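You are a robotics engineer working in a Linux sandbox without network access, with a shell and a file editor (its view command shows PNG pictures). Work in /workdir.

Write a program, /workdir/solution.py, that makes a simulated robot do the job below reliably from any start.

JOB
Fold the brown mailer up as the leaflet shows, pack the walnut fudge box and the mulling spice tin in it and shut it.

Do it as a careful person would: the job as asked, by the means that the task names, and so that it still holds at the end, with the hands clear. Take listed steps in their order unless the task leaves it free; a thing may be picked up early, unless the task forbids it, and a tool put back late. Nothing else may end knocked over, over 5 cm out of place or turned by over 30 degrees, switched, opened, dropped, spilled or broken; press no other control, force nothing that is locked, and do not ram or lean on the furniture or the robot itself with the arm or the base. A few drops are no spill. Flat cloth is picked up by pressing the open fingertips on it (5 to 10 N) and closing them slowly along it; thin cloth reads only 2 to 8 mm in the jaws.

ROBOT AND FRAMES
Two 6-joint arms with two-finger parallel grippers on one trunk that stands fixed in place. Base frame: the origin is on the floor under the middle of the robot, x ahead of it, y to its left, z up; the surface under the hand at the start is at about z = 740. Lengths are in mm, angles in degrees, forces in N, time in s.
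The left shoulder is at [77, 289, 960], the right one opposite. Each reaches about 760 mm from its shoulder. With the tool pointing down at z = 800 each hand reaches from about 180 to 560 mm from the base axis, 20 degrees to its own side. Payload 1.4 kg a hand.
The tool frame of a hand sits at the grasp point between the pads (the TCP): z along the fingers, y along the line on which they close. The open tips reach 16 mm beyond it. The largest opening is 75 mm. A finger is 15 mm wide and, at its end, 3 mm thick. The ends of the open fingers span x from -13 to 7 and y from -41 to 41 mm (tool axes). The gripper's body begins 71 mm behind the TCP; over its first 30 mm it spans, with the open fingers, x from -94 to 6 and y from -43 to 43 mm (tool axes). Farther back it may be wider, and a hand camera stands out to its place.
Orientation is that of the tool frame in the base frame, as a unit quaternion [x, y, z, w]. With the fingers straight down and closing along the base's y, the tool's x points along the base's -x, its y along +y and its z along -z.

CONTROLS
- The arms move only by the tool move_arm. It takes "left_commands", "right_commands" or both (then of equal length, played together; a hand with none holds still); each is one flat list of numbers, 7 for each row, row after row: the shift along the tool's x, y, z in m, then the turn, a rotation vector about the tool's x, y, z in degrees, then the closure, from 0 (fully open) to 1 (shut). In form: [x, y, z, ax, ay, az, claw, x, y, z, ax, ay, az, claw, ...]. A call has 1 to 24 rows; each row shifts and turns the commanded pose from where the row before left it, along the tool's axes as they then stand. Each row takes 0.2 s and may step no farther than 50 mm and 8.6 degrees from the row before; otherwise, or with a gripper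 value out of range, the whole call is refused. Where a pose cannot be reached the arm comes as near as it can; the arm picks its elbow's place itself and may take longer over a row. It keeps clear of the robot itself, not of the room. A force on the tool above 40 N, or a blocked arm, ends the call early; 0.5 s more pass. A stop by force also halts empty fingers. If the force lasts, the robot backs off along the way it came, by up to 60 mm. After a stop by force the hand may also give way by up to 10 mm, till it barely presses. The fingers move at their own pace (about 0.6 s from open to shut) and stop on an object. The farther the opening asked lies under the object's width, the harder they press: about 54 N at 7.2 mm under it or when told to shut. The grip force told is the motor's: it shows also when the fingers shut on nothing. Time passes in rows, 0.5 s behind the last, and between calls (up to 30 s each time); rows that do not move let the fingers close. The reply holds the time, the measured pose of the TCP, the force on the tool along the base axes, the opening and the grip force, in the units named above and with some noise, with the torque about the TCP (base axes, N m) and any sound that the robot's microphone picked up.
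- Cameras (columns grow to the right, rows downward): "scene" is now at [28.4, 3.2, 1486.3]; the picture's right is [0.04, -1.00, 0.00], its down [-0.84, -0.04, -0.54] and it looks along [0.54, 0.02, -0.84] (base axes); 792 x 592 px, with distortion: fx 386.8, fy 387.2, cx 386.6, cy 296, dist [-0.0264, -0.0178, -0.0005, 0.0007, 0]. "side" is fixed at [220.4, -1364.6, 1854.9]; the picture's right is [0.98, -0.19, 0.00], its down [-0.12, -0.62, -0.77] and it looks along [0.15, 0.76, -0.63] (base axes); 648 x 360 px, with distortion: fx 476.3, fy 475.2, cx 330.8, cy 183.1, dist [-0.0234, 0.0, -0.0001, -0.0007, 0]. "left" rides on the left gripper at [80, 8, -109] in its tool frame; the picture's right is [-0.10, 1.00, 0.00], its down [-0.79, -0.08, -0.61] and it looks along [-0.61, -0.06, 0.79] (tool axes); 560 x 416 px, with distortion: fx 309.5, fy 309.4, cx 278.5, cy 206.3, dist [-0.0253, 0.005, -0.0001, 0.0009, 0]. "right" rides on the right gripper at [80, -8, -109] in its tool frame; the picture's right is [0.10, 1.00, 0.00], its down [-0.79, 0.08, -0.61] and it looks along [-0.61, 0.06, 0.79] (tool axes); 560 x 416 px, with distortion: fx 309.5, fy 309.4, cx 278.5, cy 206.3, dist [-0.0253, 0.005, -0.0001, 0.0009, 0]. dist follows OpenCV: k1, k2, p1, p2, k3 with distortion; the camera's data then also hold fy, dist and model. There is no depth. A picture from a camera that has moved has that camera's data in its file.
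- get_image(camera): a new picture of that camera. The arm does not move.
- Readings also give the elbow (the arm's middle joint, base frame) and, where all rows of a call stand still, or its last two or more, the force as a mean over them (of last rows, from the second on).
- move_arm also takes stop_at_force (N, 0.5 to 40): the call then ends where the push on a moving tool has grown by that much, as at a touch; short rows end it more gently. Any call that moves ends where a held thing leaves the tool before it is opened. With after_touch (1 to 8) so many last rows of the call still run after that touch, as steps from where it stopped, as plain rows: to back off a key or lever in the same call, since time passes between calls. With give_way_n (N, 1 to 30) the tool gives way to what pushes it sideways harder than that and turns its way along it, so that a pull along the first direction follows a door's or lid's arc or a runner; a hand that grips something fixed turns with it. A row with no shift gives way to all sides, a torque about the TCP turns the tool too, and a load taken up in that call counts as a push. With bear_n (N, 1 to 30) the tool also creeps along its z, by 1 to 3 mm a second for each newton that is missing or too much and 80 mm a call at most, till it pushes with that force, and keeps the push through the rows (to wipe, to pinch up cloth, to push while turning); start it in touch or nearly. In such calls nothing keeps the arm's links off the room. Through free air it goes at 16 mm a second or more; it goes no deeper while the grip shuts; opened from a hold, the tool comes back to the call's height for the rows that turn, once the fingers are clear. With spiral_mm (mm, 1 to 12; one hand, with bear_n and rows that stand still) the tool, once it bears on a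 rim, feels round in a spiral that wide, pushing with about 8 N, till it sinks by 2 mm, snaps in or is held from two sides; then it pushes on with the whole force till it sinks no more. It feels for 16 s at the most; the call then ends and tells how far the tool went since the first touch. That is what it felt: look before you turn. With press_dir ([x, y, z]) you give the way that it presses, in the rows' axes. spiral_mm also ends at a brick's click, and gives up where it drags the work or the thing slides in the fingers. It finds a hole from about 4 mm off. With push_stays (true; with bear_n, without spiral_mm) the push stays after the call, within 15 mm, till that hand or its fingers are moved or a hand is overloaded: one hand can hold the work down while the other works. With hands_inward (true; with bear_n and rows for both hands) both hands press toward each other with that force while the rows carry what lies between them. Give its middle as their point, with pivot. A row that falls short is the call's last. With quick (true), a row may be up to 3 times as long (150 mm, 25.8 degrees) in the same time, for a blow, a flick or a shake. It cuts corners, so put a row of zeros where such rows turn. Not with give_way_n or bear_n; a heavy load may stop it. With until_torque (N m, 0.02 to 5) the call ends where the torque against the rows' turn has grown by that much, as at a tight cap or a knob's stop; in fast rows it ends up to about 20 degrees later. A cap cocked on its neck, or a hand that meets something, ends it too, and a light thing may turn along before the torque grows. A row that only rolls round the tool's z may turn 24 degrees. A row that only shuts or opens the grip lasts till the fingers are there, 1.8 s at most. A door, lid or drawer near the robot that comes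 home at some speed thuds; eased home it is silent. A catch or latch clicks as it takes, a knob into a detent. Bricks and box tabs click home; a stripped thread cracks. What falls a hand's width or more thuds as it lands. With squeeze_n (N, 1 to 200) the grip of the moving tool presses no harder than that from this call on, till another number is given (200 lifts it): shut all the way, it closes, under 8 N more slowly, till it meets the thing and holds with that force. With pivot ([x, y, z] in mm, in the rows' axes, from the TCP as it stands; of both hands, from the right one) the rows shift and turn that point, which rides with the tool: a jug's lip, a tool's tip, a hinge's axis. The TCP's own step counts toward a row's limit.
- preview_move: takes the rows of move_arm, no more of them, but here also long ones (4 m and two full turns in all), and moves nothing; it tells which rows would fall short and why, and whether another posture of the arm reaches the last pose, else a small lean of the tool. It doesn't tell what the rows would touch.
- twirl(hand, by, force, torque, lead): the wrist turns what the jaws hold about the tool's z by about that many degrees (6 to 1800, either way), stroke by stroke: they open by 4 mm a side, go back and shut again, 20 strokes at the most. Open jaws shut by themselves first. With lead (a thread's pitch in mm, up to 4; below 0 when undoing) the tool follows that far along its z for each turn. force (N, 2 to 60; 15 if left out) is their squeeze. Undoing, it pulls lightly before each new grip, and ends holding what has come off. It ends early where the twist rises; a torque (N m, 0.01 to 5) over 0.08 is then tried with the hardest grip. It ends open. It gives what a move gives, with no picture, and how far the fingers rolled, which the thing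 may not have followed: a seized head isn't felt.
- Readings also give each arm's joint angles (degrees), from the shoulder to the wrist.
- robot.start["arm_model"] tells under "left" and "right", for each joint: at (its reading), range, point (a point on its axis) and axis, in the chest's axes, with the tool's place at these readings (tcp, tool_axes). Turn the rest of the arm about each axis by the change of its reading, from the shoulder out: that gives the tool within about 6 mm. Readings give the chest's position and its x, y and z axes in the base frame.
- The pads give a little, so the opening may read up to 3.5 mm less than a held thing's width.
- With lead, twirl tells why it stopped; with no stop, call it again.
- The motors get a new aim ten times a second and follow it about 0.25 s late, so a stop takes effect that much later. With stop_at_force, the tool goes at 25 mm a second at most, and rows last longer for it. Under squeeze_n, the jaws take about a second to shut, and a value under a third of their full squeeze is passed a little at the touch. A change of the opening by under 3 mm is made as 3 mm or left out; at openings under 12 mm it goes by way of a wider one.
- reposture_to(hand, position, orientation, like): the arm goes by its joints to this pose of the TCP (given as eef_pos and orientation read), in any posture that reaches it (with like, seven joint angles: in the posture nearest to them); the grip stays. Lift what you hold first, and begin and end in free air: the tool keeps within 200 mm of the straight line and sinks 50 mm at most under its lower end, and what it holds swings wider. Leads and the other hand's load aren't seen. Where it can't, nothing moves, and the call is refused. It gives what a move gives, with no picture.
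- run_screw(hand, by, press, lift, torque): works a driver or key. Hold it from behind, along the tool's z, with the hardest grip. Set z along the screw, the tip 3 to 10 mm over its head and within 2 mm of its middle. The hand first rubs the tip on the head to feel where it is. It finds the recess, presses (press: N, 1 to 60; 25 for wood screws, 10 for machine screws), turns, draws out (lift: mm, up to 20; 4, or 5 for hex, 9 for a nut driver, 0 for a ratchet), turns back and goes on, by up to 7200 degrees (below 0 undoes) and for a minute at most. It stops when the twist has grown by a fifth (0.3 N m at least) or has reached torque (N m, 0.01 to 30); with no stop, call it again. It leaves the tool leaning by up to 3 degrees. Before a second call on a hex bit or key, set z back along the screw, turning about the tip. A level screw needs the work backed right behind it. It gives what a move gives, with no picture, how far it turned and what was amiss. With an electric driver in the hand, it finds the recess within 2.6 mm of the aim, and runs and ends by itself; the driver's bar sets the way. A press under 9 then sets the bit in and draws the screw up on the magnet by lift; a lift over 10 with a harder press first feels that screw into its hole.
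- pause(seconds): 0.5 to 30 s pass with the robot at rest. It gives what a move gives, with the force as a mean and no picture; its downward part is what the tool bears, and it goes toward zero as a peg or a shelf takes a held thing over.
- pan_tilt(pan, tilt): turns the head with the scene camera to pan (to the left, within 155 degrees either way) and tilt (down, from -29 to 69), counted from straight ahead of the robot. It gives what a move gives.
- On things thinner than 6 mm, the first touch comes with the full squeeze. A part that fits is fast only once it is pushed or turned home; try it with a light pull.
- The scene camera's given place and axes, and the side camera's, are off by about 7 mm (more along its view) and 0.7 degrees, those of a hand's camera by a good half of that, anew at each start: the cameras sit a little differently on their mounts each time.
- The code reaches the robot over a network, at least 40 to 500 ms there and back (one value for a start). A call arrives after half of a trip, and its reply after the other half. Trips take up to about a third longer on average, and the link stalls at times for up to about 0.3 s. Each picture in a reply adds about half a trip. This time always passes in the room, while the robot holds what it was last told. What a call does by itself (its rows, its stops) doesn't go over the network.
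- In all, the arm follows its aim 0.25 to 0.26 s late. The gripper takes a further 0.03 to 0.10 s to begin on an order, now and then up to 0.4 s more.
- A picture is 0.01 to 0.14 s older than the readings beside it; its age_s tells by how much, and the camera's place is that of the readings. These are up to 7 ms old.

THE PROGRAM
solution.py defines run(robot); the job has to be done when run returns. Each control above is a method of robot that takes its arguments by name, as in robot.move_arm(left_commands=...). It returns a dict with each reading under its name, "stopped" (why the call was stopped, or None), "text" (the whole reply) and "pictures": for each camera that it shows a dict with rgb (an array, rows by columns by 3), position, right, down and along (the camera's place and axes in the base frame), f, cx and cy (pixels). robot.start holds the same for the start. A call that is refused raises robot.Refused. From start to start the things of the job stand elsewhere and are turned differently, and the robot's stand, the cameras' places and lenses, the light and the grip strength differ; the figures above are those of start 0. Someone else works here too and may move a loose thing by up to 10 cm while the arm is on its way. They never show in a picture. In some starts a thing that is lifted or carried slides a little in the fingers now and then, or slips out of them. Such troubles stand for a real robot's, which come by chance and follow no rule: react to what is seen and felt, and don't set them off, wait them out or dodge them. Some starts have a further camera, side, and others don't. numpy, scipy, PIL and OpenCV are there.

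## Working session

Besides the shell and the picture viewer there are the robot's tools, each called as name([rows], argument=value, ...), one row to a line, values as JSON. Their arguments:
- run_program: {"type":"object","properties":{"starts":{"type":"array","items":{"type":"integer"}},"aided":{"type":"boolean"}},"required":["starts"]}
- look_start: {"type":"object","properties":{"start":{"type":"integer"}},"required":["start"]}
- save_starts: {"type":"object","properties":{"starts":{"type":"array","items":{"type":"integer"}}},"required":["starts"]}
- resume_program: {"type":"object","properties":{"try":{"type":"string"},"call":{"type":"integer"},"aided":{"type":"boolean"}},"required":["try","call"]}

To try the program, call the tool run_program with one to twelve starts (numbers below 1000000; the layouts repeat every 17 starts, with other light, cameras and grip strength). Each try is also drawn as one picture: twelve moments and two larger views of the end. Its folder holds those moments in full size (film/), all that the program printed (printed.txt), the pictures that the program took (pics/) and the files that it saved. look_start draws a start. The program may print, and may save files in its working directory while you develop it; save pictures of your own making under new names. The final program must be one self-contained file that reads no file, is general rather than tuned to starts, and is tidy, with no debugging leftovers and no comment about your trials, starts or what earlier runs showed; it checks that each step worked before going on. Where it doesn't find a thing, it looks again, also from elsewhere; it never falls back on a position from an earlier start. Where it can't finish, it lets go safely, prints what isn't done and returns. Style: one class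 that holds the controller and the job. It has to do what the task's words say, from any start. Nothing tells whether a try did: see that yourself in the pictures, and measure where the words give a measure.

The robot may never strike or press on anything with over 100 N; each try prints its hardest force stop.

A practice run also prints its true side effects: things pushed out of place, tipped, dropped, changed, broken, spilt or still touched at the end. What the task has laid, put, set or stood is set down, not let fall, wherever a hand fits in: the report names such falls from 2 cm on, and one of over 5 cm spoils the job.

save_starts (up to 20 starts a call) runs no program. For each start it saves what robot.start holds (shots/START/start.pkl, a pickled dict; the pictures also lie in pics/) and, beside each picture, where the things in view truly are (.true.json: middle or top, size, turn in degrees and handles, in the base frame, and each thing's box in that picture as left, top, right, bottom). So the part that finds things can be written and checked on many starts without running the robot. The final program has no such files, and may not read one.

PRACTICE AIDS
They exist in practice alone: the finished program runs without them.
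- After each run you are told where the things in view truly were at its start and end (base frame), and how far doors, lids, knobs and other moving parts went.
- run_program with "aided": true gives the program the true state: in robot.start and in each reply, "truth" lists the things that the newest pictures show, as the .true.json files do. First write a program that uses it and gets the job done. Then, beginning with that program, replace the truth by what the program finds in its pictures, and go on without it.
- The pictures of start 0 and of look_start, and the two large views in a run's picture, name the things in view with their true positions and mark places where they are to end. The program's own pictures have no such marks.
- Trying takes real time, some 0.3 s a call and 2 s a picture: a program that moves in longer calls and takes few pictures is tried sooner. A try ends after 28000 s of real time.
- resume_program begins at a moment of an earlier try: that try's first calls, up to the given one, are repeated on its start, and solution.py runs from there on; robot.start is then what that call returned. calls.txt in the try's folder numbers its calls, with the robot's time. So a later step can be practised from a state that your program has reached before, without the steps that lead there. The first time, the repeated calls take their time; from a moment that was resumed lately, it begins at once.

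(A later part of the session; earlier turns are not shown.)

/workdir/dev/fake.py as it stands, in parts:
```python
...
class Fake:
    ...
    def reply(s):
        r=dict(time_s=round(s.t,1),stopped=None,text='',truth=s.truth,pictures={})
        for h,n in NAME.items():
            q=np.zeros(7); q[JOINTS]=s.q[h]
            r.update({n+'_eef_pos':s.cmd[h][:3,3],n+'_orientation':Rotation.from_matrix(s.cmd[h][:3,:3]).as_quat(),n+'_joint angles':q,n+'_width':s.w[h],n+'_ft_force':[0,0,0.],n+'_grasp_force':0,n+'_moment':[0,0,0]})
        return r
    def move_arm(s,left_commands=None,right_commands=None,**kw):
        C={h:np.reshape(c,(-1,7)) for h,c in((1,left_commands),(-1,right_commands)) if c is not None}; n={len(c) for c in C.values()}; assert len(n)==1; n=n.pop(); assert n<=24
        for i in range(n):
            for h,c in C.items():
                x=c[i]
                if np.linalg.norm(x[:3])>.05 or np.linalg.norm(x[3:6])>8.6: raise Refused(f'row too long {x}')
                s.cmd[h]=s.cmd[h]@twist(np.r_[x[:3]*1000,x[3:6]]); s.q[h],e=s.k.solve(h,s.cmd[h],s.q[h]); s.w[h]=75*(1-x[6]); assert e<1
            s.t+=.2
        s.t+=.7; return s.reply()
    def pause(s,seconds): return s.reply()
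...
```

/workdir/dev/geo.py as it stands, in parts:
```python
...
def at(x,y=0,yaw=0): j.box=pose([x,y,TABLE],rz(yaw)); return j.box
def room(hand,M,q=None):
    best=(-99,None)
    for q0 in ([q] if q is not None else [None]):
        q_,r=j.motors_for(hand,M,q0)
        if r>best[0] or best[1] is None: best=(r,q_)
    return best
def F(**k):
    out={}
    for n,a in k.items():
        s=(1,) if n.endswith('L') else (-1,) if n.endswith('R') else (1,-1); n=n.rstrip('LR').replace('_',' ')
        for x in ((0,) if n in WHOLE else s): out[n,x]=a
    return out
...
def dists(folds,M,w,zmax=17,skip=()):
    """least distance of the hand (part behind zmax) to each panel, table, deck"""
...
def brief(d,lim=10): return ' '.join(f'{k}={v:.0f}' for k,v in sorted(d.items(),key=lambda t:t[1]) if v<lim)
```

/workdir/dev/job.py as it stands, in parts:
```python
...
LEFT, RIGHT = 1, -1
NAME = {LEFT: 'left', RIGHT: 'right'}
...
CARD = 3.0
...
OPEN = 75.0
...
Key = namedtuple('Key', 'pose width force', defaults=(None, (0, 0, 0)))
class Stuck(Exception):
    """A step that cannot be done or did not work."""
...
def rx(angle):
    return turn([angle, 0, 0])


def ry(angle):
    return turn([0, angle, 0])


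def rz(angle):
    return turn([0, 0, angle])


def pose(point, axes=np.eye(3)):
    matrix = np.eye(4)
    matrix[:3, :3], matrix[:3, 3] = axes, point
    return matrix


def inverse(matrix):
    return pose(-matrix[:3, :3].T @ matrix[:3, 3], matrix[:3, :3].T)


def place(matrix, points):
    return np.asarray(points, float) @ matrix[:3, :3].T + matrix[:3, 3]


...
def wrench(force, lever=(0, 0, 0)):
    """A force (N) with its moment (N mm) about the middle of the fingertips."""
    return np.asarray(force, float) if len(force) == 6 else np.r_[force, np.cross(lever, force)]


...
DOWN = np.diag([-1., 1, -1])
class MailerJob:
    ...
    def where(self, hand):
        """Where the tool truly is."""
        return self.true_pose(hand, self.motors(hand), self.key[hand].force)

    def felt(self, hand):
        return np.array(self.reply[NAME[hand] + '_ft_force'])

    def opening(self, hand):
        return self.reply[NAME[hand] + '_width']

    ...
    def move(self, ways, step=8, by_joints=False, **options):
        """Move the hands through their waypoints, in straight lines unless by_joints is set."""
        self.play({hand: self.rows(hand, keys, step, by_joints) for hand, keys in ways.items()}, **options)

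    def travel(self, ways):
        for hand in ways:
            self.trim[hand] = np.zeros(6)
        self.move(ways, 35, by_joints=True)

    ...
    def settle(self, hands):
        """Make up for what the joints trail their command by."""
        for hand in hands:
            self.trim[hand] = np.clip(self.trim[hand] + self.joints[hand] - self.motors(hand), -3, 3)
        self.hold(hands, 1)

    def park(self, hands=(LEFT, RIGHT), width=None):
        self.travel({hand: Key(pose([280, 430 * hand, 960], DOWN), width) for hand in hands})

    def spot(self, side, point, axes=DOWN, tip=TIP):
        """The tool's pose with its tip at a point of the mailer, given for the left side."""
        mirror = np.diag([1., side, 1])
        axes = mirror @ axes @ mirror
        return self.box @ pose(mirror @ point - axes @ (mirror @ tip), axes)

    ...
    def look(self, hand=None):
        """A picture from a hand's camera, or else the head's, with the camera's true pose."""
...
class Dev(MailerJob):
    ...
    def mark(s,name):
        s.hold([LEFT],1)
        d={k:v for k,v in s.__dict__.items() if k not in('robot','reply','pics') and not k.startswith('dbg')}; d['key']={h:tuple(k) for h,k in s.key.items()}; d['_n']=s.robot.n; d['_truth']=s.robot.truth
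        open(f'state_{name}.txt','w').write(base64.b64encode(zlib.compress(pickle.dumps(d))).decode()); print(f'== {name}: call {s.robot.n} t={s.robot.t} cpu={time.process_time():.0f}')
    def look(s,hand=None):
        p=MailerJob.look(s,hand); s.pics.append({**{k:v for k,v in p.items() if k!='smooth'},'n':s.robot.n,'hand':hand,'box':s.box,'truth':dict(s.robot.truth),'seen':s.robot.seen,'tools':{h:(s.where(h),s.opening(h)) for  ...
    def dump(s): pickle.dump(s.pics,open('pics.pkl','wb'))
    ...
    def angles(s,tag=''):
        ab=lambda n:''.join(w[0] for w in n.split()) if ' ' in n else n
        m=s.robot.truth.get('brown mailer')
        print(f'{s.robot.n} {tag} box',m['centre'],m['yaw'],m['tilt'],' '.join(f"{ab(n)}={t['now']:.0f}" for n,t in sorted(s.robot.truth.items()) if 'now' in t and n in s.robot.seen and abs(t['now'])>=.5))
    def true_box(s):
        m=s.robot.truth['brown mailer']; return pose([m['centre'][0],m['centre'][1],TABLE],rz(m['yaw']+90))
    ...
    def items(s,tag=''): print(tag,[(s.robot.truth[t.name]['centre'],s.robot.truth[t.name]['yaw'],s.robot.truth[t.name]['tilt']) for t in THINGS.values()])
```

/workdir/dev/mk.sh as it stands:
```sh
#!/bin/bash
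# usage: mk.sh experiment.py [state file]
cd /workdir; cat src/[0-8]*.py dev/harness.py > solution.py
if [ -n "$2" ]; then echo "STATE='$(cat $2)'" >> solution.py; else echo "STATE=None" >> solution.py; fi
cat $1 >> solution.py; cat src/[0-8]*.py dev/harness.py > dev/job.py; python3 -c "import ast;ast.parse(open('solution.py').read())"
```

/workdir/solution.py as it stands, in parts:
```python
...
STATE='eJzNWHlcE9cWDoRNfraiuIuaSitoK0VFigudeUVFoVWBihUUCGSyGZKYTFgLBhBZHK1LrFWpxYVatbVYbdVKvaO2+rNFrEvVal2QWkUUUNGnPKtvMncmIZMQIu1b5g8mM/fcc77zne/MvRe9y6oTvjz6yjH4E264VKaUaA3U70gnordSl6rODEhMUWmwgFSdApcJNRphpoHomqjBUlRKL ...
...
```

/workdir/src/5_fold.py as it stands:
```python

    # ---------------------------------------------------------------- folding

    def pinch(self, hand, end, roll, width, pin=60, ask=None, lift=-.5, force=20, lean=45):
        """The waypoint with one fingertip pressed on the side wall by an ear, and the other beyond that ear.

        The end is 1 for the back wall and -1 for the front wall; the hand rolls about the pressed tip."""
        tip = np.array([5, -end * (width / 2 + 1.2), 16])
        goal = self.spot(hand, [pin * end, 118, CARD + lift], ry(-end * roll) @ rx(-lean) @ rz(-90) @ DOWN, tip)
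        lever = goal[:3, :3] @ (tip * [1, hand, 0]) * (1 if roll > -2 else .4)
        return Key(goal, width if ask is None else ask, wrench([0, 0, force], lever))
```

resume_program(try="026_start9", call=92, aided=true)

```text
start 9: the program ran to its end; ended at 189 s after 6 calls; force stops 0; side effects: gift box right side is still touched; gift box left side is still touched; picture: runs/028_start9/film.png
truly, at the start (base frame, mm): brown mailer middle [405.0, -68.0, 741.0], turned -94.0 degrees; walnut fudge box middle [436.0, 265.0, 750.0], turned -119.0 degrees; brown mailer inside top [409.0, -68.0, 743.0], turned -94.0 degrees; mulling spice tin middle [462.0, -382.0, 749.0], turned -77.0 degrees; brown mailer right outer wall middle [396.0, -198.0, 741.0], turned to -0.0 degrees (shut 90.0, open 0.0); brown mailer right front ear middle [307.0, -183.0, 741.0], turned to -0.0 degrees (shut 90.0, open 0.0); brown mailer right wall top middle [393.0, -233.0, 741.0], turned to 0.0 degrees (shut 90.0, open 0.0); brown mailer right inner wall middle [391.0, -267.0, 741.0], turned to 0.0 degrees (shut 90.0, open 0.0); brown mailer front wall middle [315.0, -62.0, 741.0], turned to 0.0 degrees (shut 90.0, open 0.0); brown mailer right back ear middle [485.0, -195.0, 741.0], turned to 0.0 degrees (shut 90.0, open 0.0); brown mailer back wall middle [495.0, -74.0, 741.0], turned to -0.0 degrees (shut 90.0, open 0.0); brown mailer right lid wing middle [577.0, -191.0, 741.0], turned to 0.0 degrees (shut 90.0, open 0.0); brown mailer left front ear middle [324.0, 59.0, 741.0], turned to -0.0 degrees (shut 90.0, open 0.0); brown mailer left outer wall middle [414.0, 61.0, 741.0], turned to -0.0 degrees (shut 90.0, open 0.0); brown mailer lid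 middle [584.0, -81.0, 741.0], turned to -0.0 degrees (shut 90.0, open 0.0); brown mailer left back ear middle [502.0, 47.0, 741.0], turned to 0.0 degrees (shut 90.0, open 0.0)
truly, at the end (base frame, mm): brown mailer middle [391.0, -29.0, 742.0], turned -95.0 degrees; walnut fudge box middle [363.0, 387.0, 750.0], turned -180.0 degrees; brown mailer inside top [395.0, -29.0, 743.0], turned -95.0 degrees; mulling spice tin middle [361.0, -391.0, 749.0], turned 0.0 degrees; brown mailer left back ear middle [491.0, 84.0, 742.0], turned to 0.4 degrees (shut 90.0, open 0.0); brown mailer right back ear middle [468.0, -158.0, 742.0], turned to 0.3 degrees (shut 90.0, open 0.0); brown mailer right outer wall middle [379.0, -158.0, 741.0], turned to -0.0 degrees (shut 90.0, open 0.0); brown mailer left outer wall middle [403.0, 101.0, 741.0], turned to -0.0 degrees (shut 90.0, open 0.0); brown mailer right wall top middle [376.0, -193.0, 742.0], turned to 0.2 degrees (shut 90.0, open 0.0); brown mailer left wall top middle [406.0, 135.0, 742.0], turned to 0.2 degrees (shut 90.0, open 0.0); brown mailer right inner wall middle [372.0, -227.0, 742.0], turned to 0.0 degrees (shut 90.0, open 0.0); brown mailer left inner wall middle [409.0, 169.0, 742.0], turned to 0.0 degrees (shut 90.0, open 0.0); brown mailer left lid wing middle [580.0, 64.0, 742.0], turned to -0.0 degrees (shut 90.0, open 0.0); brown mailer right lid wing middle [560.0, -155.0, 742.0], turned to 0.0 degrees (shut 90.0, open 0.0); brown mailer back wall middle [481.0, -37.0, 741.0], turned to 0.0 degrees (shut 90.0, open 0.0); brown mailer left front ear middle [313.0, 100.0, 742.0], turned to 0.0 degrees (shut 90.0, open 0.0)
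truly, parts that move: brown mailer right outer wall turns from 90 (shut) to 0 (open) degrees: -0 at the start, -0 to -0 on the way, -0 at the end; brown mailer right front ear turns from 90 (shut) to 0 (open) degrees: -0 at the start, -0 to -0 on the way, 0 at the end; brown mailer right wall top turns from 90 (shut) to 0 (open) degrees: 0 at the start, 0 to 0.2 on the way, 0.2 at the end; brown mailer right inner wall turns from 90 (shut) to 0 (open) degrees: 0 at the start, 0 to 0 on the way, 0 at the end; brown mailer front wall turns from 90 (shut) to 0 (open) degrees: 0 at the start, 0 to 0 on the way, 0 at the end; brown mailer right back ear turns from 90 (shut) to 0 (open) degrees: 0 at the start, 0 to 2.7 on the way, 0.3 at the end; brown mailer back wall turns from 90 (shut) to 0 (open) degrees: -0 at the start, -0.7 to -0 on the way, 0 at the end; brown mailer right lid wing turns from 90 (shut) to 0 (open) degrees: 0 at the start, 0 to 0 on the way, 0 at the end
96 sq box [394.0, -29.0, 742.0] -95.0 0 
     [([58.8, 114.6, 2.6], [0.0, 1.0, 18.0], 59.6, 0.8), ([57.9, -116.2, 2.9], [2.0, -0.0, 18.0], 59.8, 0.7)]
  [97] stopped in row 6 (left hand): the held thing left the tool; the commanded pose is now the measured one
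98 50 box [391.0, -29.0, 742.0] -95.0 0 
     [([63.0, 117.5, 4.0], [5.0, -5.0, 12.0], 44.5, 0.1), ([60.9, -119.8, 4.1], [6.0, 2.0, 11.0], 44.5, 0.0)]
```

```bash
cd /workdir; cat dev/e12.py; cut -c1-200 runs/020_start9/printed.txt | head -50
```

```text
def run(robot):
    j=Dev(robot,STATE); h=RIGHT; phi=22
    j.box=pose([405.2,-68.2,TABLE],rz(-4.1))
    def K(th,w,cmd=None,dz=-.5,F=22,share=1):
        tip=np.array([5,w/2+1.2,16]); G=j.spot(h,[-52,45,3+dz],ry(th)@rx(-phi)@rz(-90)@DOWN,tip)
        return Key(G,w if cmd is None else cmd,wrench([0,0,F],share*G[:3,:3]@(tip*[1,h,0])))
    now=lambda: j.robot.truth['front wall']['now']
    j.travel({h:[K(-2.4,73,73,60,0),K(-2.4,73,73,8,0)]}); j.settle([h])
    j.move({h:[K(-2.4,73,73,0,0),K(-2.4,73,share=0)]},3)
    j.move({h:[K(-2.4,70,60,share=.5)]*4},squeeze_n=10); j.show(h,'squeezed'); w=j.opening(h)+1
    for k,top in enumerate((22,45,45)):
        j.move({h:K(top,w,w-10)},3); j.angles(top)
        j.move({h:[K(top,75)]*3}); j.angles('open'); a=now()
        if k==2: break
        j.move({h:K(-1.5,75)},8); w=min(72,6+62.5*np.cos(np.radians(a))+1.5*np.sin(np.radians(a)))
        j.move({h:[K(-1.5,x) for x in np.arange(75,w+2,-6)]+[K(-1.5,w,w-10)]*3}); w=j.opening(h)+1
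    j.move({h:[K(20,75,75,3,0),K(10,75,75,70,0)]},8); j.angles('free'); j.box=j.true_box(); j.mark('a')
    P=j.spot(LEFT,[35,60,3],rx(-35)@ry(-3)@DOWN,[3,0,16])
    j.travel({LEFT:[Key(raised(P,70),0),raised(P,8)]}); j.move({LEFT:[P,Key(raised(P,-.5),0,[0,0,20])]},3); j.show(LEFT,'hold')
    a=33; A=lambda al,gap=0,F=0: j.against(h,'front',{'front':al},[-110,55],ry(np.interp(al,[30,120,150],[-35,-5,0]))@rx(-20)@rz(-90)@DOWN,gap,F)
    K0=A(a,7); j.travel({h:[K0._replace(pose=pose([-25,0,60])@K0.pose),K0._replace(pose=pose([-22,0,12])@K0.pose)]}); j.move({h:K0}); j.show(h,'under')
    for top,low in ((90,40),(120,55),(140,65),(160,75),(175,80)):
        j.move({h:[A(x,0,2.5) for x in np.arange(a,top+.1,(top-a)/np.ceil((top-a)/6))]},7); j.show(h,top); j.angles()
        j.move({h:[A(x,2) for x in np.arange(top,low-1,-5)]},12); j.angles('rest'); a=low
        if top==120:
            j.robot.pause(seconds=20); j.angles('later')
            j.move({h:[A(x,0,2.5) for x in np.arange(a,top+.1,5)]},7); j.angles('again'); j.robot.pause(seconds=25); j.show(h,'dwell'); j.angles('dwell')
            j.move({h:[A(x,2) for x in np.arange(top,low-1,-5)]},12); j.angles('rest')
    j.robot.pause(seconds=25); j.look(); j.angles('later'); j.mark('b'); j.dump()
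77 squeezed r tip [-91.  -41.9   2.8] err [-2.7 -1.6 -0. ] rot [-0.3  0.5  0.1] F [-1.3  0.1 25.3] w 66.6 g 6.6
78 22 box [403.0, -68.0, 741.0] -94.0 0 fw=26
79 open box [403.0, -68.0, 742.0] -94.0 0 fw=6
82 45 box [403.0, -68.0, 741.0] -94.0 0 fw=54
83 open box [403.0, -68.0, 742.0] -94.0 0 fw=22
86 45 box [402.0, -68.0, 741.0] -94.0 0 fw=63
87 open box [402.0, -68.0, 742.0] -94.0 0 fw=29
88 free box [403.0, -68.0, 742.0] -94.0 0 fw=29
== a: call 89 t=175.8 cpu=0
91 hold l tip [38.6 59.7  2.7] err [ 0.6 -0.4  0.1] rot [-0.5 -0.3 -0. ] F [ 1.9 -0.2 16.7] w 0.0 g 45.5
  [92] right hand out of reach, approached as far as the arm can: row 13 (row 13: the arm would meet the robot's body; short by 6.0 mm and 0.0 degrees)
Traceback (most recent call last):
  File "solution.py", line 614, in run
    K0=A(a,7); j.travel({h:[K0._replace(pose=pose([-25,0,60])@K0.pose),K0._replace(pose=pose([-22,0,12])@K0.pose)]}); j.move({h:K0}); j.show(h,'under')
               ~~~~~~~~^^^^^^^^^^^^^^^^^^^^^^^^^^^^^^^^^^^^^^^^^^^^^^^^^^^^^^^^^^^^^^^^^^^^^^^^^^^^^^^^^^^^^^^^^^^^^
  File "solution.py", line 340, in travel
    self.move(ways, 35, by_joints=True)
    ~~~~~~~~~^^^^^^^^^^^^^^^^^^^^^^^^^^
  File "solution.py", line 335, in move
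    self.play({hand: self.rows(hand, keys, step, by_joints) for hand, keys in ways.items()}, **options)
    ~~~~~~~~~^^^^^^^^^^^^^^^^^^^^^^^^^^^^^^^^^^^^^^^^^^^^^^^^^^^^^^^^^^^^^^^^^^^^^^^^^^^^^^^^^^^^^^^^^^
  File "solution.py", line 303, in play
    raise Stuck(f"a move was cut short ({self.reply['stopped'] or 'out of reach'})")
<run_path>.Stuck: a move was cut short (out of reach)
```

```bash
cd /workdir; sed -i 's/(1 if roll > -2 else .4)/(1 if roll > -2 else .55)/' src/5_fold.py
cat > dev/e16.py <<'E'
def run(robot):
    j=Dev(robot,STATE); H=list(NAME)
    for end,top in ((1,50),(-1,44)):
        def show(tag):
            j.angles(tag); print('    ',[(np.round(place(inverse(j.true_box())@j.where(h),[5,-end*h*(j.opening(h)/2+1.2),16]),1).tolist(),j.felt(h).round().tolist(),j.opening(h),j.reply[NAME[h]+'_grasp_force']) for h in H])
        K=lambda h,*a,**k: j.pinch(h,end,*a,**k)
        lo=dict(lean=28,force=26)
        j.travel({h:[K(h,-3,75,46.5,lift=70,force=0,lean=28),K(h,-3,75,46.5,lift=8,force=0,lean=28)] for h in H}); j.settle(H)
        j.move({h:[K(h,-3,75,46.5,lift=0,force=0,lean=28),K(h,-3,75,46.5,**lo)] for h in H},3); show('down')
        j.move({h:[K(h,-2.8,max(w,68),47+(w<70),ask=w,**lo) for w in (71.5,68,64.5,61)]+[K(h,2+5*k,66-k,50+k,ask=57.5-3.5*k,**lo) for k in range(4)] for h in H},squeeze_n=7); show('sq')
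        w=np.mean([j.opening(h) for h in H])
        if w<52: return
        j.move({h:[K(h,top,w,115-w,ask=46)] for h in H},7,squeeze_n=14); show(top)
        if min(j.opening(h) for h in H)<50: return
        for h in H:
            j.move({h:[K(h,top,68,54)]*2+[K(h,22,68,52),K(h,0,50,52),K(h,0,34,52),K(h,0,34,52)]},8); show('regrip')
        j.move({h:[K(h,0,24,52),K(h,top,22 if end>0 else 17,52)] for h in H},6); show('over'); j.look()
        j.robot.pause(seconds=8)
        j.move({h:[K(h,20,30,52),K(h,0,50,48),K(h,0,50,48,lift=0,force=0)] for h in H}); show('rest')
        j.move({h:pose(j.box[:3,:3]@[0,50*h,50])@j.key[h].pose for h in H},20); j.park(); j.look(); j.angles('parked'); j.box=j.true_box(); j.mark('w%d'%end)
    j.dump()
E
dev/mk.sh dev/e16.py runs/026_start9/state_std.txt; python3 dev/fake.py 9 | cut -c1-200 | tail -3
```

```text
     [([38.3, 137.2, -16.6], [0.0, 0.0, 0.0], np.float64(75.0), 0), ([41.0, -135.8, -13.6], [0.0, 0.0, 0.0], np.float64(75.0), 0)]
96 sq box [394.0, -29.0, 742.0] -95.0 0 
     [([22.4, 141.4, -18.8], [0.0, 0.0, 0.0], np.float64(47.0), 0), ([25.5, -141.0, -15.6], [0.0, 0.0, 0.0], np.float64(47.0), 0)]
```

resume_program(try="026_start9", call=92, aided=true)

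```text
start 9: the program ran to its end; ended at 199 s after 5 calls; force stops 0; side effects: gift box right side is still touched; gift box left side is still touched; picture: runs/029_start9/film.png
truly, at the start (base frame, mm): brown mailer middle [405.0, -68.0, 741.0], turned -94.0 degrees; walnut fudge box middle [436.0, 265.0, 750.0], turned -119.0 degrees; brown mailer inside top [409.0, -68.0, 743.0], turned -94.0 degrees; mulling spice tin middle [462.0, -382.0, 749.0], turned -77.0 degrees; brown mailer right outer wall middle [396.0, -198.0, 741.0], turned to -0.0 degrees (shut 90.0, open 0.0); brown mailer right front ear middle [307.0, -183.0, 741.0], turned to -0.0 degrees (shut 90.0, open 0.0); brown mailer right wall top middle [393.0, -233.0, 741.0], turned to 0.0 degrees (shut 90.0, open 0.0); brown mailer right inner wall middle [391.0, -267.0, 741.0], turned to 0.0 degrees (shut 90.0, open 0.0); brown mailer front wall middle [315.0, -62.0, 741.0], turned to 0.0 degrees (shut 90.0, open 0.0); brown mailer right back ear middle [485.0, -195.0, 741.0], turned to 0.0 degrees (shut 90.0, open 0.0); brown mailer back wall middle [495.0, -74.0, 741.0], turned to -0.0 degrees (shut 90.0, open 0.0); brown mailer right lid wing middle [577.0, -191.0, 741.0], turned to 0.0 degrees (shut 90.0, open 0.0); brown mailer left front ear middle [324.0, 59.0, 741.0], turned to -0.0 degrees (shut 90.0, open 0.0); brown mailer left outer wall middle [414.0, 61.0, 741.0], turned to -0.0 degrees (shut 90.0, open 0.0); brown mailer lid middle [584.0, -81.0, 741.0], turned to -0.0 degrees (shut 90.0, open 0.0); brown mailer left back ear middle [502.0, 47.0, 741.0], turned to 0.0 degrees (shut 90.0, open 0.0)
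truly, at the end (base frame, mm): brown mailer middle [390.0, -28.0, 742.0], turned -95.0 degrees; walnut fudge box middle [363.0, 387.0, 750.0], turned -180.0 degrees; brown mailer inside top [394.0, -29.0, 743.0], turned -95.0 degrees; mulling spice tin middle [361.0, -391.0, 749.0], turned 0.0 degrees; brown mailer left back ear middle [489.0, 85.0, 745.0], turned to -0.3 degrees (shut 90.0, open 0.0); brown mailer right back ear middle [468.0, -157.0, 745.0], turned to -0.2 degrees (shut 90.0, open 0.0); brown mailer left outer wall middle [402.0, 101.0, 741.0], turned to -0.0 degrees (shut 90.0, open 0.0); brown mailer right outer wall middle [379.0, -158.0, 741.0], turned to -0.0 degrees (shut 90.0, open 0.0); brown mailer left wall top middle [405.0, 136.0, 742.0], turned to 0.2 degrees (shut 90.0, open 0.0); brown mailer right wall top middle [376.0, -192.0, 741.0], turned to 0.2 degrees (shut 90.0, open 0.0); brown mailer right inner wall middle [372.0, -227.0, 742.0], turned to 0.0 degrees (shut 90.0, open 0.0); brown mailer left inner wall middle [408.0, 170.0, 742.0], turned to 0.1 degrees (shut 90.0, open 0.0); brown mailer right lid wing middle [559.0, -154.0, 755.0], turned to 0.0 degrees (shut 90.0, open 0.0); brown mailer left lid wing middle [579.0, 66.0, 755.0], turned to 0.0 degrees (shut 90.0, open 0.0); brown mailer back wall middle [480.0, -36.0, 746.0], turned to 7.3 degrees (shut 90.0, open 0.0); brown mailer left front ear middle [312.0, 100.0, 742.0], turned to 0.0 degrees (shut 90.0, open 0.0)
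truly, parts that move: brown mailer right outer wall turns from 90 (shut) to 0 (open) degrees: -0 at the start, -0 to -0 on the way, -0 at the end; brown mailer right front ear turns from 90 (shut) to 0 (open) degrees: -0 at the start, -0 to -0 on the way, 0 at the end; brown mailer right wall top turns from 90 (shut) to 0 (open) degrees: 0 at the start, 0 to 0.2 on the way, 0.2 at the end; brown mailer right inner wall turns from 90 (shut) to 0 (open) degrees: 0 at the start, 0 to 0 on the way, 0 at the end; brown mailer front wall turns from 90 (shut) to 0 (open) degrees: 0 at the start, 0 to 0 on the way, 0 at the end; brown mailer right back ear turns from 90 (shut) to 0 (open) degrees: 0 at the start, -0.2 to 8.7 on the way, -0.2 at the end; brown mailer back wall turns from 90 (shut) to 0 (open) degrees: -0 at the start, -0 to 18.5 on the way, 7.3 at the end; brown mailer right lid wing turns from 90 (shut) to 0 (open) degrees: 0 at the start, 0 to 0 on the way, 0 at the end
95 down box [394.0, -29.0, 742.0] -95.0 0 
     [([46.7, 121.3, 1.0], [-4.0, 2.0, 28.0], 74.1, 0.0), ([48.3, -121.0, 1.5], [-4.0, -0.0, 28.0], 74.3, 0.1)]
96 sq box [396.0, -29.0, 742.0] -95.0 0 bw=18 lbe=7 rbe=9
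     [([48.3, 118.0, 0.5], [1.0, 2.0, 26.0], 66.8, 9.7), ([47.5, -119.1, 0.7], [1.0, -2.0, 25.0], 66.1, 9.2)]
97 50 box [390.0, -28.0, 742.0] -95.0 0 bw=7
     [([55.5, 120.9, 4.9], [4.0, -3.0, 12.0], 44.5, 0.1), ([54.9, -123.8, 5.2], [4.0, 3.0, 10.0], 47.9, 0.1)]
```

```bash
cd /workdir; cat > dev/t5.py <<'E'
from geo import *
for x in (350,385,420):
    at(x,0)
    for end in (1,-1):
        for lean in (22,30,38,45):
            print(x,end,lean,[ (r,int(room(1,j.pinch(1,end,r,60,50,lean=lean).pose)[0])) for r in (0,30,40,45,50,55)])
E
cd dev; python3 t5.py
```

```text
350 1 22 [(0, 52), (30, 40), (40, 31), (45, 27), (50, 24), (55, 19)]
350 1 30 [(0, 50), (30, 36), (40, 28), (45, 24), (50, 22), (55, 11)]
350 1 38 [(0, 48), (30, 34), (40, 26), (45, 23), (50, 17), (55, 6)]
350 1 45 [(0, 44), (30, 34), (40, 26), (45, 23), (50, 13), (55, 2)]
350 -1 22 [(0, 33), (30, 38), (40, 24), (45, 16), (50, 9), (55, 1)]
350 -1 30 [(0, 29), (30, 43), (40, 28), (45, 21), (50, 13), (55, 5)]
350 -1 38 [(0, 24), (30, 42), (40, 33), (45, 25), (50, 17), (55, 10)]
350 -1 45 [(0, 22), (30, 36), (40, 34), (45, 29), (50, 21), (55, 13)]
385 1 22 [(0, 50), (30, 48), (40, 39), (45, 35), (50, 31), (55, 24)]
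385 1 30 [(0, 48), (30, 45), (40, 36), (45, 32), (50, 29), (55, 18)]
385 1 38 [(0, 46), (30, 43), (40, 34), (45, 31), (50, 24), (55, 14)]
385 1 45 [(0, 44), (30, 42), (40, 34), (45, 31), (50, 22), (55, 11)]
385 -1 22 [(0, 41), (30, 32), (40, 17), (45, 8), (50, 0), (55, -8)]
385 -1 30 [(0, 37), (30, 37), (40, 21), (45, 13), (50, 5), (55, -3)]
385 -1 38 [(0, 33), (30, 41), (40, 25), (45, 17), (50, 9), (55, 1)]
385 -1 45 [(0, 30), (30, 37), (40, 29), (45, 21), (50, 13), (55, 5)]
420 1 22 [(0, 46), (30, 49), (40, 47), (45, 42), (50, 39), (55, 30)]
420 1 30 [(0, 47), (30, 47), (40, 44), (45, 40), (50, 35), (55, 25)]
420 1 38 [(0, 45), (30, 44), (40, 43), (45, 39), (50, 31), (55, 21)]
420 1 45 [(0, 43), (30, 43), (40, 41), (45, 38), (50, 29), (55, 19)]
420 -1 22 [(0, 49), (30, 25), (40, 8), (45, 0), (50, -10), (55, -99)]
420 -1 30 [(0, 45), (30, 30), (40, 13), (45, 4), (50, -4), (55, -99)]
420 -1 38 [(0, 42), (30, 34), (40, 17), (45, 9), (50, 0), (55, -9)]
420 -1 45 [(0, 39), (30, 37), (40, 21), (45, 13), (50, 4), (55, -4)]
```

```bash
cd /workdir; cat > dev/e16.py <<'E'
def run(robot):
    j=Dev(robot,STATE); H=list(NAME)
    for end,top in ((1,50),(-1,46)):
        def show(tag):
            j.angles(tag); print('    ',[(np.round(place(inverse(j.true_box())@j.where(h),[5,-end*h*(j.opening(h)/2+1.2),16]),1).tolist(),j.felt(h).round().tolist(),j.opening(h),j.reply[NAME[h]+'_grasp_force']) for h in H])
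        K=lambda h,*a,**k: j.pinch(h,end,*a,**k)
        lo=dict(lean=30,force=24)
        j.travel({h:[K(h,-3,75,46.5,lift=70,force=0,lean=30),K(h,-3,75,46.5,lift=8,force=0,lean=30)] for h in H}); j.settle(H)
        j.move({h:[K(h,-3,75,46.5,lift=0,force=0,lean=30),K(h,-3,75,46.5,**lo)] for h in H},3)
        j.move({h:[K(h,-2.8,max(w,68),47,ask=w,**lo) for w in (71.5,68,64.5,61)]+[K(h,2.5+5.5*k,67,48,ask=max(57.5-3.5*k,52),**lo) for k in range(7)] for h in H},9,squeeze_n=7); show('sq')
        j.move({h:[K(h,35,75,47,**lo)]*2+[K(h,-1.5,75,47,**lo)] for h in H},9); show('back')
        j.move({h:[K(h,-1.5,67,47,ask=w,**lo) for w in (68,62,56,52,50)] for h in H},squeeze_n=9); show('sq2')
        w={h:j.opening(h) for h in H}
        j.move({h:[K(h,top,w[h]-4,50,ask=46,**lo)] for h in H},7); show(top)
        if min(j.opening(h) for h in H)<50: return
        for h in H:
            j.move({h:[K(h,top,72,50,**lo)]*2+[K(h,22,68,52),K(h,0,50,52),K(h,0,34,52),K(h,0,34,52)]},8,squeeze_n=20); show('regrip')
        j.move({h:[K(h,0,24,52),K(h,top,22 if end>0 else 17,52)] for h in H},6); show('over'); j.look()
        j.robot.pause(seconds=8)
        j.move({h:[K(h,20,30,52),K(h,0,50,48),K(h,0,50,48,lift=0,force=0)] for h in H}); show('rest')
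        j.move({h:pose(j.box[:3,:3]@[0,50*h,50])@j.key[h].pose for h in H},20); j.park(); j.look(); j.angles('parked'); j.box=j.true_box(); j.mark('w%d'%end)
    j.dump()
E
dev/mk.sh dev/e16.py runs/026_start9/state_std.txt; python3 dev/fake.py 9 | cut -c1-200 | tail -3
```

```text
     [([50.9, 136.5, -15.9], [0.0, 0.0, 0.0], np.float64(50.0), 0), ([53.4, -135.3, -13.0], [0.0, 0.0, 0.0], np.float64(50.0), 0)]
99 50 box [394.0, -29.0, 742.0] -95.0 0 
     [([-16.1, 147.4, -56.3], [0.0, 0.0, 0.0], np.float64(46.0), 0), ([-10.9, -148.6, -52.2], [0.0, 0.0, 0.0], np.float64(46.0), 0)]
```

resume_program(try="026_start9", call=92, aided=true)

```text
start 9: the program ran to its end; ended at 292 s after 25 calls; force stops 0; side effects: gift box right side is still touched; gift box left side is still touched; picture: runs/030_start9/film.png
truly, at the start (base frame, mm): brown mailer middle [405.0, -68.0, 741.0], turned -94.0 degrees; walnut fudge box middle [436.0, 265.0, 750.0], turned -119.0 degrees; brown mailer inside top [409.0, -68.0, 743.0], turned -94.0 degrees; mulling spice tin middle [462.0, -382.0, 749.0], turned -77.0 degrees; brown mailer right outer wall middle [396.0, -198.0, 741.0], turned to -0.0 degrees (shut 90.0, open 0.0); brown mailer right front ear middle [307.0, -183.0, 741.0], turned to -0.0 degrees (shut 90.0, open 0.0); brown mailer right wall top middle [393.0, -233.0, 741.0], turned to 0.0 degrees (shut 90.0, open 0.0); brown mailer right inner wall middle [391.0, -267.0, 741.0], turned to 0.0 degrees (shut 90.0, open 0.0); brown mailer front wall middle [315.0, -62.0, 741.0], turned to 0.0 degrees (shut 90.0, open 0.0); brown mailer right back ear middle [485.0, -195.0, 741.0], turned to 0.0 degrees (shut 90.0, open 0.0);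 brown mailer back wall middle [495.0, -74.0, 741.0], turned to -0.0 degrees (shut 90.0, open 0.0); brown mailer right lid wing middle [577.0, -191.0, 741.0], turned to 0.0 degrees (shut 90.0, open 0.0); brown mailer left front ear middle [324.0, 59.0, 741.0], turned to -0.0 degrees (shut 90.0, open 0.0); brown mailer left outer wall middle [414.0, 61.0, 741.0], turned to -0.0 degrees (shut 90.0, open 0.0); brown mailer lid middle [584.0, -81.0, 741.0], turned to -0.0 degrees (shut 90.0, open 0.0); brown mailer left back ear middle [502.0, 47.0, 741.0], turned to 0.0 degrees (shut 90.0, open 0.0)
truly, at the end (base frame, mm): brown mailer middle [384.0, -26.0, 742.0], turned -96.0 degrees; walnut fudge box middle [363.0, 387.0, 750.0], turned -180.0 degrees; brown mailer inside top [388.0, -27.0, 743.0], turned -96.0 degrees; mulling spice tin middle [361.0, -391.0, 749.0], turned 0.0 degrees; brown mailer right front ear middle [284.0, -139.0, 748.0], turned to 2.1 degrees (shut 90.0, open 0.0); brown mailer left front ear middle [307.0, 103.0, 747.0], turned to 0.1 degrees (shut 90.0, open 0.0); brown mailer left outer wall middle [396.0, 103.0, 741.0], turned to -0.0 degrees (shut 90.0, open 0.0); brown mailer right outer wall middle [371.0, -156.0, 741.0], turned to -0.0 degrees (shut 90.0, open 0.0); brown mailer right wall top middle [368.0, -191.0, 742.0], turned to 0.3 degrees (shut 90.0, open 0.0); brown mailer left wall top middle [400.0, 138.0, 742.0], turned to 0.8 degrees (shut 90.0, open 0.0); brown mailer right inner wall middle [364.0, -225.0, 742.0], turned to -0.0 degrees (shut 90.0, open 0.0); brown mailer left inner wall middle [403.0, 172.0, 742.0], turned to 0.0 degrees (shut 90.0, open 0.0); brown mailer front wall middle [294.0, -18.0, 747.0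], turned to 10.0 degrees (shut 90.0, open 0.0); brown mailer left back ear middle [474.0, 87.0, 764.0], turned to 1.4 degrees (shut 90.0, open 0.0); brown mailer right back ear middle [450.0, -155.0, 764.0], turned to 1.3 degrees (shut 90.0, open 0.0); brown mailer back wall middle [463.0, -34.0, 765.0], turned to 48.2 degrees (shut 90.0, open 0.0)
truly, parts that move: brown mailer right outer wall turns from 90 (shut) to 0 (open) degrees: -0 at the start, -0 to 0.1 on the way, -0 at the end; brown mailer right front ear turns from 90 (shut) to 0 (open) degrees: -0 at the start, -0 to 2.1 on the way, 2.1 at the end; brown mailer right wall top turns from 90 (shut) to 0 (open) degrees: 0 at the start, 0 to 0.3 on the way, 0.3 at the end; brown mailer right inner wall turns from 90 (shut) to 0 (open) degrees: 0 at the start, 0 to 0 on the way, -0 at the end; brown mailer front wall turns from 90 (shut) to 0 (open) degrees: 0 at the start, 0 to 10 on the way, 10 at the end; brown mailer right back ear turns from 90 (shut) to 0 (open) degrees: 0 at the start, -0.8 to 6.2 on the way, 1.3 at the end; brown mailer back wall turns from 90 (shut) to 0 (open) degrees: -0 at the start, -0 to 118.4 on the way, 48.2 at the end; brown mailer right lid wing turns from 90 (shut) to 0 (open) degrees: 0 at the start, -17.1 to 0 on the way, -11.6 at the end
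96 sq box [391.0, -29.0, 742.0] -94.0 0 bw=34 lbe=8 rbe=-1
     [([61.0, 117.0, 4.6], [4.0, -3.0, 14.0], 55.0, 6.7), ([51.8, -118.8, 4.6], [5.0, 2.0, 10.0], 51.4, 0.0)]
97 back box [391.0, -29.0, 742.0] -94.0 0 bw=3 llw=-4 lid=-2
     [([60.2, 118.5, 1.0], [1.0, -0.0, 23.0], 74.8, 0.1), ([51.5, -119.4, 1.9], [1.0, -1.0, 24.0], 75.0, 0.1)]
98 sq2 box [391.0, -29.0, 742.0] -94.0 0 bw=7 lbe=-1 llw=-2 lid=-2 rbe=2
     [([62.0, 118.4, 0.6], [2.0, 0.0, 23.0], 55.2, 12.1), ([52.4, -119.3, 2.1], [3.0, -2.0, 23.0], 64.0, 9.2)]
99 50 box [385.0, -28.0, 742.0] -95.0 0 bw=57 lbe=-4 llw=-2 lwt=1 lid=-2 rbe=3
     [([61.1, 115.5, 4.1], [7.0, -4.0, 16.0], 54.6, 8.9), ([59.6, -117.8, 4.9], [6.0, 2.0, 14.0], 55.0, 9.2)]
100 regrip box [385.0, -28.0, 742.0] -95.0 0 bw=53 lbe=9 llw=-8 lwt=1 lid=-2 rbe=6
     [([54.8, 115.5, 3.1], [2.0, 0.0, 18.0], 38.0, 1.0), ([59.2, -118.4, 4.7], [4.0, 3.0, 15.0], 55.0, 9.1)]
101 regrip box [385.0, -28.0, 742.0] -95.0 0 bw=55 lbe=9 llw=-8 lwt=1 lid=-2 rbe=6 rlw=-9
     [([57.8, 115.6, 3.1], [1.0, 0.0, 19.0], 33.0, 4.2), ([53.4, -116.5, 3.0], [1.0, -1.0, 17.0], 37.8, 0.3)]
  [102] stopped in row 5 (left hand): the held thing left the tool; the commanded pose is now the measured one
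103 over box [386.0, -27.0, 742.0] -95.0 0 bw=118 lbe=2 llw=-19 lwt=1 rlw=-17
     [([54.9, 113.9, 3.0], [2.0, -2.0, 16.0], 21.6, 0.0), ([54.2, -117.4, 3.6], [4.0, 3.0, 15.0], 21.6, 0.0)]
106 rest box [386.0, -27.0, 742.0] -95.0 0 bw=48 lbe=1 llw=-12 lwt=1 rbe=1 rlw=-12
     [([49.0, 113.2, 3.2], [-1.0, -0.0, 5.0], 50.4, 0.2), ([50.5, -117.0, 3.5], [1.0, -1.0, 4.0], 49.8, 0.0)]
109 parked box [386.0, -27.0, 742.0] -95.0 0 lbe=1 lwt=1 rbe=1 rlw=-12
== w1: call 110 t=249.7 cpu=1
114 sq box [384.0, -27.0, 742.0] -96.0 0 bw=48 lbe=1 lfe=1 lwt=1 rbe=1
     [([-52.1, 118.3, 3.1], [4.0, 0.0, 22.0], 52.9, 0.2), ([-45.9, -121.0, 3.6], [1.0, -1.0, 21.0], 50.8, 0.0)]
115 back box [384.0, -27.0, 742.0] -96.0 0 bw=48 lbe=1 lfe=1 lwt=1 rbe=1
     [([-54.0, 117.6, 1.5], [1.0, -0.0, 23.0], 75.0, 0.0), ([-48.3, -120.4, 1.0], [-2.0, -2.0, 23.0], 74.8, 0.0)]
116 sq2 box [384.0, -27.0, 742.0] -96.0 0 bw=48 fw=1 lbe=1 lfe=0 lwt=1 rbe=1
     [([-54.0, 118.3, 1.4], [-1.0, 1.0, 25.0], 64.7, 11.2), ([-53.9, -121.0, 0.3], [-2.0, -2.0, 25.0], 63.0, 11.2)]
117 46 box [384.0, -26.0, 742.0] -96.0 0 bw=48 fw=10 lbe=1 lwt=1 rbe=1 rfe=2
     [([-52.9, 118.0, 2.3], [3.0, -1.0, 22.0], 47.7, 0.0), ([-51.3, -123.4, 3.6], [-3.0, 0.0, 16.0], 46.2, 0.1)]
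```

```bash
cd /workdir; cat > dev/t5.py <<'E'
from geo import *
at(385,0)
def P(end,roll,w,pin,v,lean):
    tip=np.array([5,-end*(w/2+1.2),16]); return j.spot(1,[pin*end,v,3],ry(-end*roll)@rx(-lean)@rz(-90)@DOWN,tip)
for end,own,other in((1,'back','front'),(-1,'front','back')):
  for v,lean in ((118,45),(118,30),(80,45),(80,30)):
    if end>0 and v<100: continue
    for roll,w,ang in ((40,55,50),(50,55,60),(40,10,121),(45,10,126),(50,10,131)):
        M=P(end,roll,w,54 if w<50 else 60,v,lean); d=dists(F(**{own:ang,other:76}),M,w,0)
        print(own,v,lean,roll,w,int(room(1,M)[0]),brief({k:x for k,x in d.items() if k not in('outerL','floor')},8))
E
cd dev; python3 t5.py
```

```text
back 118 45 40 55 36 back earL=4
back 118 45 50 55 23 back earL=4 table=7
back 118 45 40 10 31 wingL=-9 back earL=-9
back 118 45 45 10 25 wingL=-9 back earL=-9 front earL=4
back 118 45 50 10 15 front earL=-9 wingL=-9 back earL=-8 innerL=2 table=5 topL=6
back 118 30 40 55 38 back earL=4
back 118 30 50 55 30 back earL=4
back 118 30 40 10 33 lid=-9 wingL=-9 back earL=-9 back=5
back 118 30 45 10 30 wingL=-9 lid=-9 back earL=-9 front=2 front earL=4 back=5
back 118 30 50 10 22 wingL=-9 front earL=-9 lid=-9 front=-9 back earL=-8 back=5
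front 118 45 40 55 31 front earL=4
front 118 45 50 55 15 front earL=4 table=7
front 118 45 40 10 28 front earL=-9 wingL=3
front 118 45 45 10 20 front earL=-9 back earL=4 wingL=6
front 118 45 50 10 12 back earL=-9 front earL=-8 innerL=4 table=7 wingL=8
front 118 30 40 55 23 front earL=4
front 118 30 50 55 7 front earL=4
front 118 30 40 10 20 front earL=-9 wingL=3 lid=3 front=5
front 118 30 45 10 12 front earL=-9 wingL=-9 lid=-4 back=2 back earL=4 front=5
front 118 30 50 10 4 back earL=-9 back=-9 wingL=-8 front earL=-8 lid=-4 front=5
front 80 45 40 55 32 front=0 front earL=2
front 80 45 50 55 20 front=0 front earL=2 table=7 wingL=8
front 80 45 40 10 33 front=-9 front earL=-9 wingL=2 lid=3
front 80 45 45 10 25 front=-9 front earL=-9 wingL=-8 lid=-7 back=2 back earL=4 innerL=6
front 80 45 50 10 17 back=-9 back earL=-9 front=-9 front earL=-8 wingL=-8 lid=-5 innerL=4 table=7
front 80 30 40 55 25 front=4 front earL=6
front 80 30 50 55 8 wingL=-9 front=3 front earL=6
front 80 30 40 10 21 front=-9 front earL=-8 wingL=-8 lid=3
front 80 30 45 10 13 wingL=-9 lid=-9 front=-9 front earL=-8 back=2 back earL=7
front 80 30 50 10 4 wingL=-9 lid=-9 back=-9 front=-9 front earL=-4 back earL=1
```

```bash
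cd /workdir; cat > src/5_fold.py <<'E'

    # ---------------------------------------------------------------- folding

    def pinch(self, hand, end, roll, width, pin=47, ask=None, lift=-.5, force=24, lean=30, v=118):
        """The waypoint with one fingertip pressed down inside a wall's crease, and the other beyond that wall.

        The end is 1 for the back wall and -1 for the front wall; the hand rolls about the pressed tip."""
        tip = np.array([5, -end * (width / 2 + 1.2), 16])
        goal = self.spot(hand, [pin * end, v, CARD + lift], ry(-end * roll) @ rx(-lean) @ rz(-90) @ DOWN, tip)
        lever = goal[:3, :3] @ (tip * [1, hand, 0]) * (1 if roll > -2 else .4)
        return Key(goal, width if ask is None else ask, wrench([0, 0, force], lever))

    def grips(self, hand):
        return self.reply[NAME[hand] + '_grasp_force'] > 3.5

    def lift_wall(self, end):
        """Pinch a wall's edge off the table, stroke by stroke; give the hands that hold it up."""
        def both(*keys):
            return {hand: [self.pinch(hand, end, *numbers, v=118 if end > 0 else 80, **options)
                           for *numbers, options in keys] for hand in NAME}

        free, top = dict(force=0), 46 if end > 0 else 42
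        self.travel(both((-4, OPEN, dict(free, lift=70)), (-4, OPEN, dict(free, lift=8))))
        self.settle(NAME)
        for stroke in range(4):
            self.move(both((-4, OPEN, dict(free, lift=0)), (-4, OPEN, {})), 4)
            self.dbg('down')
            closing = [(-4, max(ask, 68), dict(ask=ask)) for ask in (71, 67, 63, 59.5, 59.5)]
            rolling = [(8, 66, 48, dict(ask=56, lift=-1.5)), (top if stroke else 28, 62, 52, dict(ask=48, lift=-3))]
            self.move(both(*closing, *rolling), 9, squeeze_n=8)
            self.dbg('up')
            holding = [hand for hand in NAME if self.grips(hand) and self.opening(hand) > 50]
            if holding and stroke:
                return holding
            self.move(both((25, OPEN, 50, dict(free, lift=0)), (20, OPEN, 48, dict(free, lift=5)),
                           (-4, OPEN, dict(free, lift=5))), 9)
        raise Stuck('a wall does not come up')

    def raise_wall(self, end):
        """Bend the back or front wall well past upright, so that it stays standing when let go."""
        def key(hand, roll, width, **options):
            return self.pinch(hand, end, roll, width, **{**dict(pin=52, lean=45, force=16), **options})

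        holding = self.lift_wall(end)
        for hand in sorted(NAME, key=lambda hand: hand in holding):
            loose = self.key[hand]._replace(width=OPEN, force=(0, 0, 8))
            self.move({hand: [loose, loose, key(hand, 25, 70, force=0, lift=3), key(hand, 8, 66, force=0, lift=2),
                              key(hand, 5, 62), key(hand, 5, 48), key(hand, 5, 40)]}, 9, squeeze_n=20)
            self.dbg('regrip')
        roll, width = (50, 14) if end > 0 else (44, 8)
        self.move({hand: [key(hand, 10, 28), key(hand, roll, width, lift=-2.5)] for hand in NAME}, 7)
        self.dbg('over')
        self.robot.pause(seconds=8)
        self.move({hand: [key(hand, 40, 40), key(hand, 35, 66, force=0, lift=0), key(hand, 35, 66, force=0, lift=8),
                          key(hand, 25, 66, force=0, lift=30, v=180)] for hand in NAME}, 12)
        self.dbg('out')
E
cat >> dev/harness.py <<'E'
    def dbg(s,tag,hands=(LEFT,RIGHT)):
        s.angles(tag); B=inverse(s.true_box())
        print('    ',' '.join(f"{NAME[h][0]} "+'/'.join(str(np.round(place(B@s.where(h),[5,k*(s.opening(h)/2+1.2),16]),1).tolist()) for k in ((1,-1) if s.opening(h)>8 else (0,)))+f" F{s.felt(h).round().astype(int).tolist()} w{s.opening(h):.0f} g{s.reply[NAME[h]+'_grasp_force']:.0f}" for h in hands).replace(', ',','))
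E
cat > dev/e16.py <<'E'
def run(robot):
    j=Dev(robot,STATE)
    for end in (1,-1):
        j.raise_wall(end); j.park(); j.look(); j.angles('parked'); j.box=j.true_box(); j.mark('w%d'%end)
    j.dump()
E
dev/mk.sh dev/e16.py runs/026_start9/state_std.txt; sed -i 's/n+._grasp_force.:0,/n+"_grasp_force":5,/' dev/fake.py; sed -i 's/s.w\[h\]=75\*(1-x\[6\])/s.w[h]=max(75*(1-x[6]),55*(47<75*(1-x[6])<49))/' dev/fake.py; python3 dev/fake.py 9 | cut -c1-200 | tail -3
```

```text
     l [-52.0,180.0,33.0]/[-114.0,180.0,61.9] F[0,0,0] w66 g5 r [-114.0,-180.0,61.9]/[-52.0,-180.0,33.0] F[0,0,0] w66 g5
121 parked box [394.0, -29.0, 742.0] -95.0 0 
== w-1: call 122 t=71.6 cpu=1
```

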